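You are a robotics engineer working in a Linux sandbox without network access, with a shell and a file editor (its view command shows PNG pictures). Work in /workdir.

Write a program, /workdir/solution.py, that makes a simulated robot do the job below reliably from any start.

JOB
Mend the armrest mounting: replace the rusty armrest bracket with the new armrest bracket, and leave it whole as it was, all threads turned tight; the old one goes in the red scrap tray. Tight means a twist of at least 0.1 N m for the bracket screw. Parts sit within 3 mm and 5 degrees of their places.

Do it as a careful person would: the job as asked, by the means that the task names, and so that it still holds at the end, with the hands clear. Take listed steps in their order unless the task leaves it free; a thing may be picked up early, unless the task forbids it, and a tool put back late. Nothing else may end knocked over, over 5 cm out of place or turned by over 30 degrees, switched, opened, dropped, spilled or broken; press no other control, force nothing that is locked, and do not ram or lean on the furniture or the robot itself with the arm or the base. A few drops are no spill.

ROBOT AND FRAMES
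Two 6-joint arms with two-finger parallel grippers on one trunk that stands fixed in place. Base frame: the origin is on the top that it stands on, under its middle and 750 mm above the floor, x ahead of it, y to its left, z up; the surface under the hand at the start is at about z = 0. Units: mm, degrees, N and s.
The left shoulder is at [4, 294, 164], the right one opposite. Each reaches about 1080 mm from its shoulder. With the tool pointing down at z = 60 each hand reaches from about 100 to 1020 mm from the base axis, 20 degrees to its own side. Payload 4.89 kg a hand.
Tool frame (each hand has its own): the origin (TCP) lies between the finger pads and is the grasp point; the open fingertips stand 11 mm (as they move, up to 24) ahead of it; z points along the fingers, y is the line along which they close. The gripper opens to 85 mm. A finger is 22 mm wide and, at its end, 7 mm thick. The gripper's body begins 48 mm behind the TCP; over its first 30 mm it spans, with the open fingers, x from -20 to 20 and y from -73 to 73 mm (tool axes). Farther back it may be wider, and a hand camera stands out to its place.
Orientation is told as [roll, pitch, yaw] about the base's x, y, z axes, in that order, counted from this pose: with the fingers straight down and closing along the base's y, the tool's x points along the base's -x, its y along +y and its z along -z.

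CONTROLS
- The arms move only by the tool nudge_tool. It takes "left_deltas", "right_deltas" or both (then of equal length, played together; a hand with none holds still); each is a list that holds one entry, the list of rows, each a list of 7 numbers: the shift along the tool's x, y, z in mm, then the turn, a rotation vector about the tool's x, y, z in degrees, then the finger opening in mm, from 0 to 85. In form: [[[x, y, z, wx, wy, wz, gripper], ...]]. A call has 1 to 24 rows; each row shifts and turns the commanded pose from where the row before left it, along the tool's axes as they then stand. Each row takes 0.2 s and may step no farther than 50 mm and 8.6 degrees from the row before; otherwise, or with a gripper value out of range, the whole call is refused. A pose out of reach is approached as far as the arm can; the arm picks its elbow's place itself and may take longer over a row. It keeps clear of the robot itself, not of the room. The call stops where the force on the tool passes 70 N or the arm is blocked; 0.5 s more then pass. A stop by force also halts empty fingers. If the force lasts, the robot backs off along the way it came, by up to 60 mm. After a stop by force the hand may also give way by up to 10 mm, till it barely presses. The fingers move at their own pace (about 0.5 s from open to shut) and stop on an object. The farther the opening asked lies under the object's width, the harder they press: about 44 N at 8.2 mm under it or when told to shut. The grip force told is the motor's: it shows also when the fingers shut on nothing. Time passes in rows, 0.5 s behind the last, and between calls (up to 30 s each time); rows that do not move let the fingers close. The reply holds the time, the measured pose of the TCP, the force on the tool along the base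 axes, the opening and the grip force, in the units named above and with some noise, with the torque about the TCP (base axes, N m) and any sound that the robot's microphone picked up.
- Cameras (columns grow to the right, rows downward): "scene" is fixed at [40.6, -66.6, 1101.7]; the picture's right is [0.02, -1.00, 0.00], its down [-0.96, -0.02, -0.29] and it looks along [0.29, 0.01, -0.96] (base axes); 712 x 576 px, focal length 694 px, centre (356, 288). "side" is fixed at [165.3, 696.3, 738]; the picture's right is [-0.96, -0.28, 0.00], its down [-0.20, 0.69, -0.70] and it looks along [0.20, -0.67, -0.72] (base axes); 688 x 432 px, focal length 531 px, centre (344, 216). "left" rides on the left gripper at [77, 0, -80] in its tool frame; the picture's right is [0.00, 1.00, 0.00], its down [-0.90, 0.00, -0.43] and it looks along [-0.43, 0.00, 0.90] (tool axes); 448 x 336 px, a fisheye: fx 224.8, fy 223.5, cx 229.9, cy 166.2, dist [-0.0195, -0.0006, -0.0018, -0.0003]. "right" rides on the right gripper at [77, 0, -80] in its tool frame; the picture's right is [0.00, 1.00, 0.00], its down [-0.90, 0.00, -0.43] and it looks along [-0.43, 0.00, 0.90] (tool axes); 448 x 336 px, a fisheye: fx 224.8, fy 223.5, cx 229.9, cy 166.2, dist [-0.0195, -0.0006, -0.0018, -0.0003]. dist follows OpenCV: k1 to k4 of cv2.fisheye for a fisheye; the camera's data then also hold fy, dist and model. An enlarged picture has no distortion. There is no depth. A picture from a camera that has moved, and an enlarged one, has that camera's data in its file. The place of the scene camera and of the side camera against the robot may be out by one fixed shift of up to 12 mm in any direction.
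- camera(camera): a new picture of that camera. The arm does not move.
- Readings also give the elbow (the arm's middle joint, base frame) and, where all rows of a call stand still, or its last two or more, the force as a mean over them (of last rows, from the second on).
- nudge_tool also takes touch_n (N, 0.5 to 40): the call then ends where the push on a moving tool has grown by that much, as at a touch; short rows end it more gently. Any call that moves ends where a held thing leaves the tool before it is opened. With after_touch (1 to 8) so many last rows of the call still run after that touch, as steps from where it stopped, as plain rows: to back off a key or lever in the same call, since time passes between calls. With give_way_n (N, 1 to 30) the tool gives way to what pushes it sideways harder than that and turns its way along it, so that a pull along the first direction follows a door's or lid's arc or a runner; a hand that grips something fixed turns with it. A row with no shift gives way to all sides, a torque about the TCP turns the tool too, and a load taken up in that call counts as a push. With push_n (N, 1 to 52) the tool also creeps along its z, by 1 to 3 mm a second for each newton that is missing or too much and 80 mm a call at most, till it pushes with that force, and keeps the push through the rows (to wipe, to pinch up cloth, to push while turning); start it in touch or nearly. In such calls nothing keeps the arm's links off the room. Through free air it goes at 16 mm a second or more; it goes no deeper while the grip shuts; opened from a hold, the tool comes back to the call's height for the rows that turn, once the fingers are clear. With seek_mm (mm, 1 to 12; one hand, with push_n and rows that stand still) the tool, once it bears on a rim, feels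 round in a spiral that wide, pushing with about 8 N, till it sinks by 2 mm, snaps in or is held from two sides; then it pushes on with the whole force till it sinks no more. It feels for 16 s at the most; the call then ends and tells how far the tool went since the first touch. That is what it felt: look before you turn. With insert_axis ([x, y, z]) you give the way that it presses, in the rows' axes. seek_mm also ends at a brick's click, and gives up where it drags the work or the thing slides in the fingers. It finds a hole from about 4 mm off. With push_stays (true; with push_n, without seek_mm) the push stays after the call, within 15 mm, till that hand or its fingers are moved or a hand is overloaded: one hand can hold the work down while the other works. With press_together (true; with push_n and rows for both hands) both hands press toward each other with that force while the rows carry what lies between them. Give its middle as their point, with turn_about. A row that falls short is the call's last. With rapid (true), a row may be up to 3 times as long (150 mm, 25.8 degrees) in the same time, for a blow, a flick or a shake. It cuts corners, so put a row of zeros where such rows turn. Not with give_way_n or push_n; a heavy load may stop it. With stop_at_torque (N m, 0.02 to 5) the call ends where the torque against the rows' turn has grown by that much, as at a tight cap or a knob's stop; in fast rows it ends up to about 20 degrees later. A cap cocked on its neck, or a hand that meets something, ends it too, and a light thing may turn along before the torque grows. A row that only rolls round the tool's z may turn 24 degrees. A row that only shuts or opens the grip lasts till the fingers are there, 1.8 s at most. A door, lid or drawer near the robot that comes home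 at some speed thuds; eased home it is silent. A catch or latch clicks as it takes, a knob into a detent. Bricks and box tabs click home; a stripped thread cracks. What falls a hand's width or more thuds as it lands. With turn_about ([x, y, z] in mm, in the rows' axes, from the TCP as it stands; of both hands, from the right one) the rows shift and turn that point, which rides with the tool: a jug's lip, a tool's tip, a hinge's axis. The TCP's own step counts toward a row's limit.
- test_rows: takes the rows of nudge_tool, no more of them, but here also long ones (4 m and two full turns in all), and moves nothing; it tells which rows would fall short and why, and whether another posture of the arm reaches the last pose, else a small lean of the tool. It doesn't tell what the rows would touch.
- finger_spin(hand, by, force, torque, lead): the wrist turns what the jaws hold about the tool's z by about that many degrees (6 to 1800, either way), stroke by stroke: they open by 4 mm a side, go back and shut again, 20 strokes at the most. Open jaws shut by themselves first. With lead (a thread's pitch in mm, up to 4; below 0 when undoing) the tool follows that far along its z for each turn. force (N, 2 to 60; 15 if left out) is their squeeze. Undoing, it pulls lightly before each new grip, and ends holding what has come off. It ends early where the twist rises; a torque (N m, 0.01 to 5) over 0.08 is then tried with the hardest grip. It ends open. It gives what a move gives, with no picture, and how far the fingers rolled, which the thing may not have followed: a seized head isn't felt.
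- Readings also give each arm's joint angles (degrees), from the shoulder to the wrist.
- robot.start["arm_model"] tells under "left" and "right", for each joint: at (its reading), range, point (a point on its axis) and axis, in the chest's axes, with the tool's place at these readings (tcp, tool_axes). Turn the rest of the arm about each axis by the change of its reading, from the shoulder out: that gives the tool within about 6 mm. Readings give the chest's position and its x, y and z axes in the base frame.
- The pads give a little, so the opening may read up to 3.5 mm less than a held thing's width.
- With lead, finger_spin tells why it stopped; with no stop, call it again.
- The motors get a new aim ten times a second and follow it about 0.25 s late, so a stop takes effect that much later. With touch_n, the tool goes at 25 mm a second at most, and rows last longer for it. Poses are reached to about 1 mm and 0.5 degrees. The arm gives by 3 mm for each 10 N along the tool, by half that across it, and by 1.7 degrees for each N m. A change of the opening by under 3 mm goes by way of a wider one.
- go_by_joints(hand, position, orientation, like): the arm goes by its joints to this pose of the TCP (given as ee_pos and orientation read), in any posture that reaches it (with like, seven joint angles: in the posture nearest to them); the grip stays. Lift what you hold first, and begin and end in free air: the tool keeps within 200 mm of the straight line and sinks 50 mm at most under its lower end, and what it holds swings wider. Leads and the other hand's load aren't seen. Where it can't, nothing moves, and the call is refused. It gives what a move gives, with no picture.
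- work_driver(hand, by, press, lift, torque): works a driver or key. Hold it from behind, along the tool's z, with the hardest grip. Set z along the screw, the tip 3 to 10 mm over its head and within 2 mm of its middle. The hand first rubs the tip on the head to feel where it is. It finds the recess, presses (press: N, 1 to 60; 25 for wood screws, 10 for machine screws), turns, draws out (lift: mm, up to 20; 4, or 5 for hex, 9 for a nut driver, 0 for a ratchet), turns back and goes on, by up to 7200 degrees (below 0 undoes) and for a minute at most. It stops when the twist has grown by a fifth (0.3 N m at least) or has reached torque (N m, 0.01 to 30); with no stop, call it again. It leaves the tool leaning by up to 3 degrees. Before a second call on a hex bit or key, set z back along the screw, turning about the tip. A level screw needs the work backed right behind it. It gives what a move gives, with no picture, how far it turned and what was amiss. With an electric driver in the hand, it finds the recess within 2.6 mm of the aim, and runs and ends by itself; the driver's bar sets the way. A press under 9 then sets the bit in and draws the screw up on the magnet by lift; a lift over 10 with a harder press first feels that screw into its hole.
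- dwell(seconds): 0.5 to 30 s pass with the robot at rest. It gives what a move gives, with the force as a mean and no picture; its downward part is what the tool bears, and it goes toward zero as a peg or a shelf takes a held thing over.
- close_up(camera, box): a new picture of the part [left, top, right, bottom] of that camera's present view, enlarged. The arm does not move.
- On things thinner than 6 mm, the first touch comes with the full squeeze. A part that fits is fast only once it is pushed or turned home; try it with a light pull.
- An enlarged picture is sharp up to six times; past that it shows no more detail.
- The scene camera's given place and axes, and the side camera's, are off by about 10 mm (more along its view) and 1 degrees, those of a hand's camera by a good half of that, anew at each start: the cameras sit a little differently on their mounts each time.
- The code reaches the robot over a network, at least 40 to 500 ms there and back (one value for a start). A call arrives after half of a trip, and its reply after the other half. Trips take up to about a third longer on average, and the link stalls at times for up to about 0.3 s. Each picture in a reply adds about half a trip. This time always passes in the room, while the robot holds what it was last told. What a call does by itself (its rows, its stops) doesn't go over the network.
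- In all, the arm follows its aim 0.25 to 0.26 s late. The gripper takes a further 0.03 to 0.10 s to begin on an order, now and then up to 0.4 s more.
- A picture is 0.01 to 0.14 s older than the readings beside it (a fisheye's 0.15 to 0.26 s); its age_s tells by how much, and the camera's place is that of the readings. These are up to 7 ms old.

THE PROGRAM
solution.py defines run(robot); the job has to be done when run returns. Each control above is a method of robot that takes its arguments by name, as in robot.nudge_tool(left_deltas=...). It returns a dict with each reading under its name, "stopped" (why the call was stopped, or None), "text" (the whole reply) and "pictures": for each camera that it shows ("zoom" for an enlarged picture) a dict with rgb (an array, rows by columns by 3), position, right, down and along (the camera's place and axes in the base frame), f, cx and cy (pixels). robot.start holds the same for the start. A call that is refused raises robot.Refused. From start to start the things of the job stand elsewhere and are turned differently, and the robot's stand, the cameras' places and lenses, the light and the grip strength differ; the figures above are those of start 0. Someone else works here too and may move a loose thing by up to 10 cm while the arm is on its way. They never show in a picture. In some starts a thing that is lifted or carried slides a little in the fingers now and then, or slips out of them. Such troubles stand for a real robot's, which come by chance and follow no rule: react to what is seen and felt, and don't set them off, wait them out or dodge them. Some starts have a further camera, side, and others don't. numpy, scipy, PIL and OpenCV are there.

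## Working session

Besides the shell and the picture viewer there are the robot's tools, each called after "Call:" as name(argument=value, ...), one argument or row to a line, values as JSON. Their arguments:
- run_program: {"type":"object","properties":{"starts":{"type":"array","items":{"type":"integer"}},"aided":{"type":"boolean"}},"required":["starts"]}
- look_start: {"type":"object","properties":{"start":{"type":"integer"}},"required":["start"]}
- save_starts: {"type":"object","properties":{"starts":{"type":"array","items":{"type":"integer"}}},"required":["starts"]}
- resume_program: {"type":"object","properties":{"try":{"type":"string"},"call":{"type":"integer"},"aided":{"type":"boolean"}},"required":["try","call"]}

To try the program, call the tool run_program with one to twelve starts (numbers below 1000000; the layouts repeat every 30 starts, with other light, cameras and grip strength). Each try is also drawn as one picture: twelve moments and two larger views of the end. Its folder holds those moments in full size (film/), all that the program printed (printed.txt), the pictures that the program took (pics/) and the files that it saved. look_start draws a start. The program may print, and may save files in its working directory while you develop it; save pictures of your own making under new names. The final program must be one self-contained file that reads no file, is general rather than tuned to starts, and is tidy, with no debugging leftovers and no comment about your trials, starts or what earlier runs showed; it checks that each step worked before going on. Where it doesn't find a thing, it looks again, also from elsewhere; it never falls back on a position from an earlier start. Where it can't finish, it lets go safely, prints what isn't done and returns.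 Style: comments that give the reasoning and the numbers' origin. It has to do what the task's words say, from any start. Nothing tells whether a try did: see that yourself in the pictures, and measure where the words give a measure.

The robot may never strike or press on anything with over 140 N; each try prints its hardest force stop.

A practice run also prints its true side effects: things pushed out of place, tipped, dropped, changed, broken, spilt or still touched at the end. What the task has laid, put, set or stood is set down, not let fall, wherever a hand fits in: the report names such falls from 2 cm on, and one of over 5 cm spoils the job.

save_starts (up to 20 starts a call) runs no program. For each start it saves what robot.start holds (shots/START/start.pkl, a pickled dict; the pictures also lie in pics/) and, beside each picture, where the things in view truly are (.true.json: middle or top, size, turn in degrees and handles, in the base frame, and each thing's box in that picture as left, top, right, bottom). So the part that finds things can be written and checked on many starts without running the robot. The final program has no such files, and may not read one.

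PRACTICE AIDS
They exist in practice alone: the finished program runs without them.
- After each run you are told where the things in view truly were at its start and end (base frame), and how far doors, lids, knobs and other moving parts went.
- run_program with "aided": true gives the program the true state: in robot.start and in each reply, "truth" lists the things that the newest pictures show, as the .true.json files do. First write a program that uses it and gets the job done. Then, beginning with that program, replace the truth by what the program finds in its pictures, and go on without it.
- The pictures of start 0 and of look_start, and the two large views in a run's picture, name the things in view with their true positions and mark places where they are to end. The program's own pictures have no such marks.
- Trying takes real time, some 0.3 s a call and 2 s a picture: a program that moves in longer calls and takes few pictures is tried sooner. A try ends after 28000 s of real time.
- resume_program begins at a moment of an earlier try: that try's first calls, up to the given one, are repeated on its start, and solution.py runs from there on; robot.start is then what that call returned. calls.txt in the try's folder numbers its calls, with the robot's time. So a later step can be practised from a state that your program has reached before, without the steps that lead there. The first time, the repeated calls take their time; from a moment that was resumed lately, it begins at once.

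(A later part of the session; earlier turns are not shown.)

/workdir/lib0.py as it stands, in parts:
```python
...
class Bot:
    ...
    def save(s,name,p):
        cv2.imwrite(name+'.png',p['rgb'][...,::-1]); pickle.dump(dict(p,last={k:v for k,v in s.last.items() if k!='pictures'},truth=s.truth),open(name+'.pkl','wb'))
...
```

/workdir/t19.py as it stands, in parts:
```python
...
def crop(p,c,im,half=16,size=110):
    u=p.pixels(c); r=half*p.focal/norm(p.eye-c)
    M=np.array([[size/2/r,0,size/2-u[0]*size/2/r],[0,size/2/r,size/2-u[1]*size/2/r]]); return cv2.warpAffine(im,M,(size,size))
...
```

Call:
run_program(
  starts=[522,523,524,525,526,527,528,529,530,531,532,537],
)

```text
start 522: the program ran to its end; ended at 702 s after 455 calls; force stops 0; side effects: none; picture: runs/071_start522/film.png
truly, at the start (base frame, mm): armrest bracket middle [246.0, 204.0, 37.0], turned -74.0 degrees; armrest bracket middle [405.0, -330.0, 79.0], turned 90.0 degrees; screw cover middle [405.0, 5.0, 84.0], turned -90.0 degrees; screw cover middle [405.0, -305.0, 84.0], turned -90.0 degrees; rusty armrest bracket middle [405.0, 30.0, 79.0], turned -90.0 degrees; scrap top [327.0, 393.0, 4.0], turned -90.0 degrees; seat leaflet middle [595.0, 306.0, 133.0], turned -90.0 degrees; typist seat middle [405.0, -150.0, 43.0], turned -90.0 degrees; screw block middle [465.0, 190.0, 6.0], turned -90.0 degrees; red scrap tray middle [327.0, 393.0, 13.0], turned -90.0 degrees; bracket rest middle [246.0, 204.0, 14.0], turned -74.0 degrees; cross screwdriver middle [325.0, 536.0, 101.0], turned 3.0 degrees
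truly, at the end (base frame, mm): armrest bracket middle [404.0, 30.0, 79.0], turned -90.0 degrees; armrest bracket middle [405.0, -330.0, 79.0], turned 90.0 degrees; screw cover middle [404.0, 5.0, 84.0], turned -90.0 degrees; screw cover middle [405.0, -305.0, 84.0], turned -90.0 degrees; rusty armrest bracket middle [338.0, 391.0, 21.0], turned 90.0 degrees; scrap top [327.0, 393.0, 4.0], turned -90.0 degrees; typist seat middle [405.0, -150.0, 43.0], turned -90.0 degrees; screw block middle [465.0, 190.0, 6.0], turned -90.0 degrees; bracket rest middle [246.0, 204.0, 14.0], turned -74.0 degrees; seat leaflet middle [595.0, 306.0, 133.0], turned -90.0 degrees
truly, parts that move: way bar (green end pushed in: it drives in; red: o slides from -5 (shut) to 5 (open) mm: -5 at the start, -5 to 5 on the way, 5 at the end; electric cross screwdriver shaft turns from 0 (shut) to 360 (open) degrees: 0 at the start, -0.2 to 15141.8 on the way, 8059.2 at the end
done: the things found
done: the cover taken off
done: screw 1 undone
done: screw 2 undone
done: screw 3 undone
done: the driver put back
done: screw 1 taken out
done: screw 2 taken out
done: screw 3 taken out
done: the rusty bracket in the tray
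done: the new bracket on the pins
done: screw 3 put in
done: screw 2 put in
done: screw 1 put in
done: screw 1 driven tight
done: screw 2 driven tight
done: screw 3 driven tight
done: the driver put back
done: the cover put on

start 523: the program ran to its end; ended at 760 s after 476 calls; force stops 0; side effects: none; picture: runs/071_start523/film.png
truly, at the start (base frame, mm): armrest bracket middle [175.0, 75.0, 37.0], turned -83.0 degrees; armrest bracket middle [355.0, -430.0, 79.0], turned 90.0 degrees; screw cover middle [355.0, -95.0, 84.0], turned -90.0 degrees; screw cover middle [355.0, -405.0, 84.0], turned -90.0 degrees; rusty armrest bracket middle [355.0, -70.0, 79.0], turned -90.0 degrees; scrap top [273.0, 246.0, 4.0], turned -93.0 degrees; seat leaflet middle [563.0, 230.0, 133.0], turned -95.0 degrees; typist seat middle [355.0, -250.0, 43.0], turned -90.0 degrees; screw block middle [415.0, 90.0, 6.0], turned -90.0 degrees; cross screwdriver middle [343.0, 356.0, 101.0], turned -6.0 degrees; electric cross screwdriver middle [262.0, 362.0, 159.0], turned 9.0 degrees; red scrap tray middle [273.0, 246.0, 13.0], turned -93.0 degrees
truly, at the end (base frame, mm): armrest bracket middle [354.0, -69.0, 79.0], turned -90.0 degrees; armrest bracket middle [355.0, -429.0, 79.0], turned 90.0 degrees; screw cover middle [354.0, -94.0, 84.0], turned -90.0 degrees; screw cover middle [355.0, -404.0, 84.0], turned -90.0 degrees; rusty armrest bracket middle [262.0, 247.0, 21.0], turned 88.0 degrees; scrap top [273.0, 246.0, 4.0], turned -93.0 degrees; typist seat middle [355.0, -249.0, 43.0], turned -90.0 degrees; screw block middle [415.0, 90.0, 6.0], turned -90.0 degrees; bracket rest middle [175.0, 75.0, 14.0], turned -83.0 degrees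; seat leaflet middle [563.0, 230.0, 133.0], turned -95.0 degrees
truly, parts that move: way bar (green end pushed in: it drives in; red: o slides from -5 (shut) to 5 (open) mm: -5 at the start, -5 to 5 on the way, 5 at the end; electric cross screwdriver shaft turns from 0 (shut) to 360 (open) degrees: 0 at the start, 0 to 15281.6 on the way, 4805.4 at the end
done: the things found
done: the cover taken off
done: screw 1 undone
done: screw 2 undone
done: screw 3 undone
done: the driver put back
done: screw 1 taken out
done: screw 2 taken out
done: screw 3 taken out
done: the rusty bracket in the tray
done: the new bracket on the pins
done: screw 3 put in
done: screw 2 put in
done: screw 1 put in
trouble: the screw is not felt to be tight
done: screw 1 driven tight
done: screw 2 driven tight
done: screw 3 driven tight
done: the driver put back
done: the cover put on

start 524: the program ran to its end; ended at 829 s after 467 calls; force stops 0; side effects: none; picture: runs/071_start524/film.png
truly, at the start (base frame, mm): armrest bracket middle [173.0, 123.0, 37.0], turned -91.0 degrees; armrest bracket middle [355.0, -380.0, 79.0], turned 90.0 degrees; screw cover middle [355.0, -45.0, 84.0], turned -90.0 degrees; screw cover middle [355.0, -355.0, 84.0], turned -90.0 degrees; rusty armrest bracket middle [355.0, -20.0, 79.0], turned -90.0 degrees; scrap top [282.0, 284.0, 4.0], turned -92.0 degrees; seat leaflet middle [564.0, 270.0, 133.0], turned -87.0 degrees; typist seat middle [355.0, -200.0, 43.0], turned -90.0 degrees; screw block middle [415.0, 140.0, 6.0], turned -90.0 degrees; red scrap tray middle [282.0, 284.0, 13.0], turned -92.0 degrees
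truly, at the end (base frame, mm): armrest bracket middle [353.0, -20.0, 79.0], turned -90.0 degrees; armrest bracket middle [355.0, -379.0, 79.0], turned 90.0 degrees; screw cover middle [354.0, -44.0, 84.0], turned -90.0 degrees; screw cover middle [355.0, -354.0, 84.0], turned -90.0 degrees; rusty armrest bracket middle [280.0, 283.0, 21.0], turned 89.0 degrees; scrap top [282.0, 284.0, 4.0], turned -92.0 degrees; typist seat middle [355.0, -199.0, 43.0], turned -90.0 degrees; screw block middle [415.0, 140.0, 6.0], turned -89.0 degrees; bracket rest middle [173.0, 123.0, 14.0], turned -91.0 degrees; seat leaflet middle [564.0, 270.0, 133.0], turned -87.0 degrees
truly, parts that move: electric cross screwdriver shaft turns from 0 (shut) to 360 (open) degrees: 0 at the start, 0 to 15838.7 on the way, 7116.1 at the end; way bar (green end pushed in: it drives in; red: o slides from -5 (shut) to 5 (open) mm: -5 at the start, -5 to 5 on the way, 5 at the end
done: the things found
done: the cover taken off
done: screw 1 undone
done: screw 2 undone
done: screw 3 undone
done: the driver put back
done: screw 1 taken out
done: screw 2 taken out
done: screw 3 taken out
done: the rusty bracket in the tray
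done: the new bracket on the pins
done: screw 3 put in
done: screw 2 put in
done: screw 1 put in
done: screw 1 driven tight
done: screw 2 driven tight
done: screw 3 driven tight
done: the driver put back
done: the cover put on

start 525: the program ran to its end; ended at 707 s after 468 calls; force stops 0; side effects: none; picture: runs/071_start525/film.png
truly, at the start (base frame, mm): armrest bracket middle [185.0, 214.0, 37.0], turned -93.0 degrees; armrest bracket middle [305.0, -330.0, 79.0], turned 90.0 degrees; screw cover middle [305.0, 5.0, 84.0], turned -90.0 degrees; screw cover middle [305.0, -305.0, 84.0], turned -90.0 degrees; rusty armrest bracket middle [305.0, 30.0, 79.0], turned -90.0 degrees; scrap top [294.0, 383.0, 4.0], turned -88.0 degrees; seat leaflet middle [530.0, 314.0, 133.0], turned -90.0 degrees; screw block middle [365.0, 190.0, 6.0], turned -90.0 degrees; typist seat middle [305.0, -150.0, 43.0], turned -90.0 degrees; cross screwdriver middle [343.0, 562.0, 101.0], turned 1.0 degrees; red scrap tray middle [294.0, 383.0, 13.0], turned -88.0 degrees; electric cross screwdriver middle [260.0, 562.0, 159.0], turned 1.0 degrees
truly, at the end (base frame, mm): armrest bracket middle [305.0, 32.0, 79.0], turned -90.0 degrees; armrest bracket middle [305.0, -328.0, 79.0], turned 90.0 degrees; screw cover middle [305.0, 7.0, 84.0], turned -90.0 degrees; screw cover middle [305.0, -303.0, 84.0], turned -90.0 degrees; rusty armrest bracket middle [294.0, 382.0, 21.0], turned 92.0 degrees; scrap top [294.0, 383.0, 4.0], turned -88.0 degrees; typist seat middle [305.0, -148.0, 43.0], turned -90.0 degrees; screw block middle [365.0, 190.0, 6.0], turned -90.0 degrees; bracket rest middle [185.0, 214.0, 14.0], turned -93.0 degrees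; seat leaflet middle [530.0, 314.0, 133.0], turned -90.0 degrees
truly, parts that move: way bar (green end pushed in: it drives in; red: o slides from -5 (shut) to 5 (open) mm: -5 at the start, -5 to 5 on the way, 5 at the end; electric cross screwdriver shaft turns from 0 (shut) to 360 (open) degrees: 0 at the start, -0.1 to 17113.2 on the way, 8524.5 at the end
done: the things found
done: the cover taken off
done: screw 1 undone
done: screw 2 undone
done: screw 3 undone
done: the driver put back
done: screw 1 taken out
done: screw 2 taken out
done: screw 3 taken out
done: the rusty bracket in the tray
done: the new bracket on the pins
done: screw 3 put in
done: screw 2 put in
done: screw 1 put in
done: screw 1 driven tight
done: screw 2 driven tight
done: screw 3 driven tight
done: the driver put back
done: the cover put on

start 526: the program ran to its end; ended at 784 s after 478 calls; force stops 0; side effects: none; picture: runs/071_start526/film.png
truly, at the start (base frame, mm): armrest bracket middle [153.0, 222.0, 37.0], turned -86.0 degrees; armrest bracket middle [355.0, -330.0, 79.0], turned 90.0 degrees; screw cover middle [355.0, 5.0, 84.0], turned -90.0 degrees; screw cover middle [355.0, -305.0, 84.0], turned -90.0 degrees; rusty armrest bracket middle [355.0, 30.0, 79.0], turned -90.0 degrees; scrap top [260.0, 388.0, 4.0], turned -98.0 degrees; seat leaflet middle [572.0, 324.0, 133.0], turned -90.0 degrees; cross screwdriver middle [380.0, 555.0, 101.0], turned 8.0 degrees; typist seat middle [355.0, -150.0, 43.0], turned -90.0 degrees; electric cross screwdriver middle [297.0, 543.0, 159.0], turned 8.0 degrees; way bar (green end pushed in: it drives in; red: o middle [296.0, 548.0, 108.0], slid to -5.0 (shut -5.0, open 5.0); screw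 block middle [415.0, 190.0, 6.0], turned -90.0 degrees
truly, at the end (base frame, mm): armrest bracket middle [354.0, 30.0, 79.0], turned -90.0 degrees; armrest bracket middle [355.0, -330.0, 79.0], turned 90.0 degrees; screw cover middle [354.0, 5.0, 84.0], turned -90.0 degrees; screw cover middle [355.0, -305.0, 84.0], turned -90.0 degrees; rusty armrest bracket middle [258.0, 386.0, 21.0], turned 82.0 degrees; scrap top [260.0, 388.0, 4.0], turned -98.0 degrees; typist seat middle [355.0, -150.0, 43.0], turned -90.0 degrees; screw block middle [416.0, 190.0, 6.0], turned -90.0 degrees; bracket rest middle [153.0, 222.0, 14.0], turned -86.0 degrees; seat leaflet middle [572.0, 324.0, 133.0], turned -90.0 degrees
truly, parts that move: way bar (green end pushed in: it drives in; red: o slides from -5 (shut) to 5 (open) mm: -5 at the start, -5 to 5 on the way, 5 at the end; electric cross screwdriver shaft turns from 0 (shut) to 360 (open) degrees: 0 at the start, -0.3 to 15538.2 on the way, 7714.9 at the end
done: the things found
done: the cover taken off
done: screw 1 undone
done: screw 2 undone
done: screw 3 undone
done: the driver put back
done: screw 1 taken out
done: screw 2 taken out
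done: screw 3 taken out
done: the rusty bracket in the tray
done: the new bracket on the pins
done: screw 3 put in
done: screw 2 put in
done: screw 1 put in
done: screw 1 driven tight
done: screw 2 driven tight
done: screw 3 driven tight
done: the driver put back
done: the cover put on

start 527: the program ran to its end; ended at 886 s after 575 calls; force stops 0; side effects: none; picture: runs/071_start527/film.png
truly, at the start (base frame, mm): armrest bracket middle [293.0, 101.0, 37.0], turned -79.0 degrees; armrest bracket middle [405.0, -430.0, 79.0], turned 90.0 degrees; screw cover middle [405.0, -95.0, 84.0], turned -90.0 degrees; screw cover middle [405.0, -405.0, 84.0], turned -90.0 degrees; rusty armrest bracket middle [405.0, -70.0, 79.0], turned -90.0 degrees; scrap top [354.0, 284.0, 4.0], turned -89.0 degrees; typist seat middle [405.0, -250.0, 43.0], turned -90.0 degrees; seat leaflet middle [622.0, 274.0, 133.0], turned -89.0 degrees; screw block middle [465.0, 90.0, 6.0], turned -90.0 degrees; cross screwdriver middle [442.0, 419.0, 101.0], turned 3.0 degrees; electric cross screwdriver middle [358.0, 416.0, 159.0], turned 3.0 degrees; bracket rest middle [293.0, 101.0, 14.0], turned -79.0 degrees; red scrap tray middle [354.0, 284.0, 13.0], turned -89.0 degrees; way bar (green end pushed in: it drives in; red: o middle [358.0, 420.0, 108.0], slid to -5.0 (shut -5.0, open 5.0)
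truly, at the end (base frame, mm): armrest bracket middle [404.0, -70.0, 79.0], turned -89.0 degrees; armrest bracket middle [405.0, -430.0, 79.0], turned 90.0 degrees; screw cover middle [404.0, -95.0, 84.0], turned -89.0 degrees; screw cover middle [405.0, -405.0, 84.0], turned -90.0 degrees; rusty armrest bracket middle [352.0, 283.0, 21.0], turned 91.0 degrees; scrap top [354.0, 284.0, 4.0], turned -89.0 degrees; typist seat middle [405.0, -250.0, 43.0], turned -90.0 degrees; screw block middle [455.0, 96.0, 6.0], turned -83.0 degrees; bracket rest middle [293.0, 101.0, 14.0], turned -79.0 degrees
truly, parts that move: way bar (green end pushed in: it drives in; red: o slides from -5 (shut) to 5 (open) mm: -5 at the start, -5 to 5 on the way, 5 at the end; electric cross screwdriver shaft turns from 0 (shut) to 360 (open) degrees: 0 at the start, 0 to 17088.4 on the way, 8476 at the end
done: the things found
done: the cover taken off
done: screw 1 undone
done: screw 2 undone
done: screw 3 undone
done: the driver put back
done: screw 1 taken out
done: screw 2 taken out
done: screw 3 taken out
done: the rusty bracket in the tray
done: the new bracket on the pins
done: screw 3 put in
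done: screw 2 put in
trouble: stopped in row 2 (left hand): the held thing left the tool; the commanded pose is now the measured one
trouble: the screw has slipped out
done: screw 1 put in
done: screw 1 driven tight
done: screw 2 driven tight
done: screw 3 driven tight
done: the driver put back
done: the cover put on

start 528: the program ran to its end; ended at 847 s after 463 calls; force stops 0; side effects: none; picture: runs/071_start528/film.png
truly, at the start (base frame, mm): armrest bracket middle [306.0, 97.0, 37.0], turned -93.0 degrees; armrest bracket middle [405.0, -430.0, 79.0], turned 90.0 degrees; screw cover middle [405.0, -95.0, 84.0], turned -90.0 degrees; screw cover middle [405.0, -405.0, 84.0], turned -90.0 degrees; rusty armrest bracket middle [405.0, -70.0, 79.0], turned -90.0 degrees; scrap top [264.0, 271.0, 4.0], turned -82.0 degrees; screw block middle [465.0, 90.0, 6.0], turned -90.0 degrees; seat leaflet middle [617.0, 285.0, 133.0], turned -92.0 degrees; typist seat middle [405.0, -250.0, 43.0], turned -90.0 degrees; bracket rest middle [306.0, 97.0, 14.0], turned -93.0 degrees; cross screwdriver middle [358.0, 409.0, 101.0], turned -4.0 degrees
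truly, at the end (base frame, mm): armrest bracket middle [404.0, -70.0, 79.0], turned -90.0 degrees; armrest bracket middle [405.0, -430.0, 79.0], turned 90.0 degrees; screw cover middle [405.0, -95.0, 84.0], turned -90.0 degrees; screw cover middle [405.0, -405.0, 84.0], turned -90.0 degrees; rusty armrest bracket middle [264.0, 270.0, 21.0], turned 98.0 degrees; scrap top [264.0, 271.0, 4.0], turned -82.0 degrees; typist seat middle [405.0, -250.0, 43.0], turned -90.0 degrees; screw block middle [466.0, 90.0, 6.0], turned -91.0 degrees; bracket rest middle [306.0, 97.0, 14.0], turned -93.0 degrees
truly, parts that move: way bar (green end pushed in: it drives in; red: o slides from -5 (shut) to 5 (open) mm: -5 at the start, -5 to 5 on the way, 5 at the end; electric cross screwdriver shaft turns from 0 (shut) to 360 (open) degrees: 0 at the start, -0.2 to 18267.9 on the way, 11199.2 at the end
done: the things found
done: the cover taken off
done: screw 1 undone
done: screw 2 undone
done: screw 3 undone
done: the driver put back
done: screw 1 taken out
done: screw 2 taken out
done: screw 3 taken out
done: the rusty bracket in the tray
done: the new bracket on the pins
done: screw 3 put in
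done: screw 2 put in
done: screw 1 put in
done: screw 1 driven tight
done: screw 2 driven tight
done: screw 3 driven tight
done: the driver put back
done: the cover put on

start 529: the program ran to its end; ended at 709 s after 465 calls; force stops 0; side effects: none; picture: runs/071_start529/film.png
truly, at the start (base frame, mm): armrest bracket middle [243.0, 101.0, 37.0], turned -96.0 degrees; armrest bracket middle [355.0, -430.0, 79.0], turned 90.0 degrees; screw cover middle [355.0, -95.0, 84.0], turned -90.0 degrees; screw cover middle [355.0, -405.0, 84.0], turned -90.0 degrees; rusty armrest bracket middle [355.0, -70.0, 79.0], turned -90.0 degrees; scrap top [287.0, 278.0, 4.0], turned -91.0 degrees; seat leaflet middle [555.0, 240.0, 133.0], turned -88.0 degrees; screw block middle [415.0, 90.0, 6.0], turned -90.0 degrees; cross screwdriver middle [361.0, 445.0, 101.0], turned -8.0 degrees
truly, at the end (base frame, mm): armrest bracket middle [356.0, -70.0, 79.0], turned -90.0 degrees; armrest bracket middle [355.0, -430.0, 79.0], turned 90.0 degrees; screw cover middle [355.0, -95.0, 84.0], turned -89.0 degrees; screw cover middle [355.0, -405.0, 84.0], turned -90.0 degrees; rusty armrest bracket middle [284.0, 277.0, 21.0], turned 89.0 degrees; scrap top [287.0, 278.0, 4.0], turned -91.0 degrees; typist seat middle [355.0, -250.0, 43.0], turned -90.0 degrees; screw block middle [414.0, 88.0, 6.0], turned -89.0 degrees; bracket rest middle [243.0, 101.0, 14.0], turned -96.0 degrees; seat leaflet middle [555.0, 240.0, 133.0], turned -88.0 degrees
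truly, parts that move: way bar (green end pushed in: it drives in; red: o slides from -5 (shut) to 5 (open) mm: -5 at the start, -5 to 5 on the way, 5 at the end; electric cross screwdriver shaft turns from 0 (shut) to 360 (open) degrees: 0 at the start, 0 to 15123 on the way, 7210.5 at the end
done: the things found
done: the cover taken off
done: screw 1 undone
done: screw 2 undone
done: screw 3 undone
done: the driver put back
done: screw 1 taken out
done: screw 2 taken out
done: screw 3 taken out
done: the rusty bracket in the tray
done: the new bracket on the pins
done: screw 3 put in
done: screw 2 put in
done: screw 1 put in
done: screw 1 driven tight
done: screw 2 driven tight
done: screw 3 driven tight
done: the driver put back
done: the cover put on

start 530: the program ran to its end; ended at 795 s after 457 calls; force stops 0; side effects: none; picture: runs/071_start530/film.png
truly, at the start (base frame, mm): armrest bracket middle [294.0, 146.0, 37.0], turned -86.0 degrees; armrest bracket middle [405.0, -380.0, 79.0], turned 90.0 degrees; screw cover middle [405.0, -45.0, 84.0], turned -90.0 degrees; screw cover middle [405.0, -355.0, 84.0], turned -90.0 degrees; rusty armrest bracket middle [405.0, -20.0, 79.0], turned -90.0 degrees; scrap top [293.0, 342.0, 4.0], turned -86.0 degrees; seat leaflet middle [606.0, 242.0, 133.0], turned -90.0 degrees; screw block middle [465.0, 140.0, 6.0], turned -90.0 degrees; typist seat middle [405.0, -200.0, 43.0], turned -90.0 degrees; bracket rest middle [294.0, 146.0, 14.0], turned -86.0 degrees; red scrap tray middle [293.0, 342.0, 13.0], turned -86.0 degrees
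truly, at the end (base frame, mm): armrest bracket middle [406.0, -20.0, 79.0], turned -90.0 degrees; armrest bracket middle [405.0, -380.0, 79.0], turned 90.0 degrees; screw cover middle [405.0, -45.0, 84.0], turned -89.0 degrees; screw cover middle [405.0, -355.0, 84.0], turned -90.0 degrees; rusty armrest bracket middle [294.0, 341.0, 21.0], turned 95.0 degrees; scrap top [293.0, 342.0, 4.0], turned -86.0 degrees; typist seat middle [405.0, -200.0, 43.0], turned -90.0 degrees; screw block middle [465.0, 140.0, 6.0], turned -90.0 degrees; bracket rest middle [294.0, 146.0, 14.0], turned -86.0 degrees; seat leaflet middle [606.0, 242.0, 133.0], turned -90.0 degrees
truly, parts that move: way bar (green end pushed in: it drives in; red: o slides from -5 (shut) to 5 (open) mm: -5 at the start, -5 to 5 on the way, 5 at the end; electric cross screwdriver shaft turns from 0 (shut) to 360 (open) degrees: 0.3 at the start, 0.3 to 15701.6 on the way, 7581.9 at the end
done: the things found
done: the cover taken off
done: screw 1 undone
done: screw 2 undone
done: screw 3 undone
done: the driver put back
done: screw 1 taken out
done: screw 2 taken out
done: screw 3 taken out
done: the rusty bracket in the tray
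done: the new bracket on the pins
done: screw 3 put in
done: screw 2 put in
done: screw 1 put in
done: screw 1 driven tight
done: screw 2 driven tight
done: screw 3 driven tight
done: the driver put back
done: the cover put on

start 531: the program ran to its end; ended at 762 s after 460 calls; force stops 0; side effects: none; picture: runs/071_start531/film.png
truly, at the start (base frame, mm): armrest bracket middle [243.0, 194.0, 37.0], turned -129.0 degrees; armrest bracket middle [405.0, -330.0, 79.0], turned 90.0 degrees; screw cover middle [405.0, 5.0, 84.0], turned -90.0 degrees; screw cover middle [405.0, -305.0, 84.0], turned -90.0 degrees; rusty armrest bracket middle [405.0, 30.0, 79.0], turned -90.0 degrees; scrap top [339.0, 405.0, 4.0], turned -85.0 degrees; seat leaflet middle [609.0, 345.0, 133.0], turned -90.0 degrees; screw block middle [465.0, 190.0, 6.0], turned -90.0 degrees; cross screwdriver middle [407.0, 555.0, 101.0], turned -1.0 degrees; electric cross screwdriver middle [323.0, 557.0, 159.0], turned -1.0 degrees; typist seat middle [405.0, -150.0, 43.0], turned -90.0 degrees; red scrap tray middle [339.0, 405.0, 13.0], turned -85.0 degrees; way bar (green end pushed in: it drives in; red: o middle [323.0, 562.0, 108.0], slid to -5.0 (shut -5.0, open 5.0); bracket rest middle [243.0, 194.0, 14.0], turned -129.0 degrees; tool block middle [366.0, 556.0, 35.0], turned -1.0 degrees; electric cross screwdriver shaft middle [323.0, 557.0, 55.0], turned to 0.0 degrees (shut 0.0, open 360.0)
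truly, at the end (base frame, mm): armrest bracket middle [406.0, 31.0, 79.0], turned -90.0 degrees; armrest bracket middle [405.0, -330.0, 79.0], turned 90.0 degrees; screw cover middle [405.0, 5.0, 84.0], turned -90.0 degrees; screw cover middle [405.0, -305.0, 84.0], turned -90.0 degrees; rusty armrest bracket middle [350.0, 404.0, 21.0], turned 95.0 degrees; scrap top [339.0, 405.0, 4.0], turned -85.0 degrees; typist seat middle [405.0, -150.0, 43.0], turned -90.0 degrees; screw block middle [465.0, 188.0, 6.0], turned -90.0 degrees; bracket rest middle [243.0, 194.0, 14.0], turned -129.0 degrees; seat leaflet middle [609.0, 345.0, 133.0], turned -90.0 degrees
truly, parts that move: way bar (green end pushed in: it drives in; red: o slides from -5 (shut) to 5 (open) mm: -5 at the start, -5 to 5 on the way, 5 at the end; electric cross screwdriver shaft turns from 0 (shut) to 360 (open) degrees: 0 at the start, -0.1 to 17898.1 on the way, 9138.3 at the end
done: the things found
done: the cover taken off
done: screw 1 undone
done: screw 2 undone
done: screw 3 undone
done: the driver put back
done: screw 1 taken out
done: screw 2 taken out
done: screw 3 taken out
done: the rusty bracket in the tray
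done: the new bracket on the pins
done: screw 3 put in
done: screw 2 put in
done: screw 1 put in
done: screw 1 driven tight
done: screw 2 driven tight
done: screw 3 driven tight
done: the driver put back
done: the cover put on

start 532: the program ran to its end; ended at 671 s after 463 calls; force stops 0; side effects: none; picture: runs/071_start532/film.png
truly, at the start (base frame, mm): armrest bracket middle [336.0, 167.0, 37.0], turned -91.0 degrees; armrest bracket middle [405.0, -330.0, 79.0], turned 90.0 degrees; screw cover middle [405.0, 5.0, 84.0], turned -90.0 degrees; screw cover middle [405.0, -305.0, 84.0], turned -90.0 degrees; rusty armrest bracket middle [405.0, 30.0, 79.0], turned -90.0 degrees; scrap top [362.0, 369.0, 4.0], turned -95.0 degrees; typist seat middle [405.0, -150.0, 43.0], turned -90.0 degrees; seat leaflet middle [617.0, 379.0, 133.0], turned -93.0 degrees; screw block middle [465.0, 190.0, 6.0], turned -90.0 degrees; bracket rest middle [336.0, 167.0, 14.0], turned -91.0 degrees; red scrap tray middle [362.0, 369.0, 13.0], turned -95.0 degrees; cross screwdriver middle [353.0, 515.0, 101.0], turned -3.0 degrees; electric cross screwdriver middle [270.0, 520.0, 159.0], turned -3.0 degrees
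truly, at the end (base frame, mm): armrest bracket middle [406.0, 30.0, 79.0], turned -90.0 degrees; armrest bracket middle [405.0, -330.0, 79.0], turned 90.0 degrees; screw cover middle [406.0, 5.0, 84.0], turned -90.0 degrees; screw cover middle [405.0, -305.0, 84.0], turned -90.0 degrees; rusty armrest bracket middle [362.0, 365.0, 21.0], turned 85.0 degrees; scrap top [362.0, 369.0, 4.0], turned -95.0 degrees; typist seat middle [405.0, -150.0, 43.0], turned -90.0 degrees; bracket rest middle [336.0, 167.0, 14.0], turned -91.0 degrees; screw block middle [465.0, 190.0, 6.0], turned -90.0 degrees
truly, parts that move: way bar (green end pushed in: it drives in; red: o slides from -5 (shut) to 5 (open) mm: -5 at the start, -5 to 5 on the way, 5 at the end; electric cross screwdriver shaft turns from 0 (shut) to 360 (open) degrees: 0 at the start, 0 to 14685.1 on the way, 7186.6 at the end
done: the things found
done: the cover taken off
done: screw 1 undone
done: screw 2 undone
done: screw 3 undone
done: the driver put back
done: screw 1 taken out
done: screw 2 taken out
done: screw 3 taken out
done: the rusty bracket in the tray
done: the new bracket on the pins
done: screw 3 put in
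done: screw 2 put in
done: screw 1 put in
done: screw 1 driven tight
done: screw 2 driven tight
done: screw 3 driven tight
done: the driver put back
done: the cover put on

start 537: the program ran to its end; ended at 743 s after 464 calls; force stops 0; side effects: none; picture: runs/071_start537/film.png
truly, at the start (base frame, mm): armrest bracket middle [233.0, 224.0, 37.0], turned -91.0 degrees; armrest bracket middle [355.0, -330.0, 79.0], turned 90.0 degrees; screw cover middle [355.0, 5.0, 84.0], turned -90.0 degrees; screw cover middle [355.0, -305.0, 84.0], turned -90.0 degrees; rusty armrest bracket middle [355.0, 30.0, 79.0], turned -90.0 degrees; scrap top [256.0, 392.0, 4.0], turned -91.0 degrees; seat leaflet middle [573.0, 389.0, 133.0], turned -91.0 degrees; screw block middle [415.0, 190.0, 6.0], turned -90.0 degrees; typist seat middle [355.0, -150.0, 43.0], turned -90.0 degrees
truly, at the end (base frame, mm): armrest bracket middle [353.0, 32.0, 79.0], turned -90.0 degrees; armrest bracket middle [355.0, -328.0, 79.0], turned 90.0 degrees; screw cover middle [354.0, 7.0, 84.0], turned -90.0 degrees; screw cover middle [355.0, -303.0, 84.0], turned -90.0 degrees; rusty armrest bracket middle [255.0, 391.0, 21.0], turned 90.0 degrees; scrap top [256.0, 392.0, 4.0], turned -91.0 degrees; typist seat middle [354.0, -148.0, 43.0], turned -90.0 degrees; screw block middle [415.0, 191.0, 6.0], turned -90.0 degrees; bracket rest middle [233.0, 224.0, 14.0], turned -91.0 degrees
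truly, parts that move: way bar (green end pushed in: it drives in; red: o slides from -5 (shut) to 5 (open) mm: -5 at the start, -5 to 5 on the way, 5 at the end; electric cross screwdriver shaft turns from 0 (shut) to 360 (open) degrees: 135.3 at the start, 135.3 to 15277.2 on the way, 7387.1 at the end
done: the things found
done: the cover taken off
done: screw 1 undone
done: screw 2 undone
done: screw 3 undone
done: the driver put back
done: screw 1 taken out
done: screw 2 taken out
done: screw 3 taken out
done: the rusty bracket in the tray
done: the new bracket on the pins
done: screw 3 put in
done: screw 2 put in
done: screw 1 put in
done: screw 1 driven tight
done: screw 2 driven tight
done: screw 3 driven tight
done: the driver put back
done: the cover put on
```

```bash
cd /workdir; cmp solution.py runs/071_start537/solution.py && echo same; grep -n -i -E 'truth|pickle|open\(|debug|start [0-9]|trial' solution.py | cut -c1-110; python3 - <<'EOF'
import glob
from PIL import Image, ImageDraw
W=Image.new('RGB',(4*400,3*310))
for k,r in enumerate(sorted(glob.glob('runs/071_start*'))):
    im=Image.open(sorted(glob.glob(r+'/film/*.png'))[-1]).convert('RGB').crop((70,10,570,397)).resize((400,310))
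    ImageDraw.Draw(im).text((4,4),r[-3:],fill='yellow'); W.paste(im,(400*(k%4),310*(k//4)))
W.save('v/ends.png')
EOF
```

```text
same
464:        amounts = least_squares(lambda trial: np.r_[trial, edges.costs(guess @ step(trial * doubt), reach 
586:        def costs(trial):
588:                picture.remount((trial * doubt)[:6])
589:            pose = first @ step((trial * doubt)[6:])
590:            return np.concatenate([trial * min(1, 0.3 / slack)] + [e.costs(pose, slack) for e in edge_sets
```

View /workdir/v/ends.png

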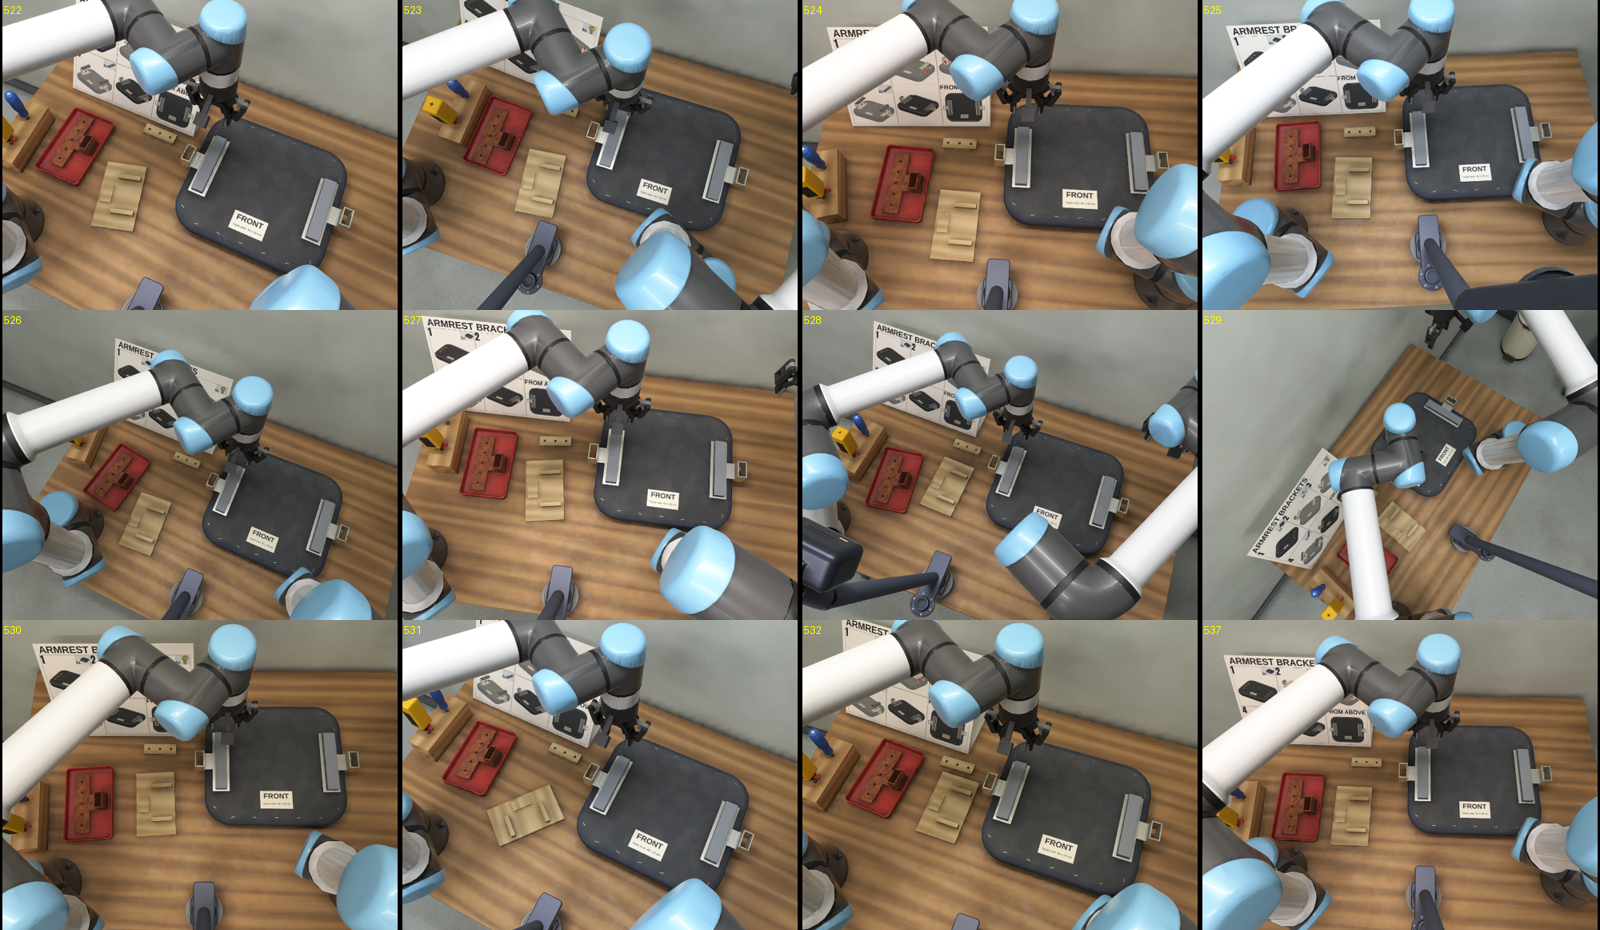

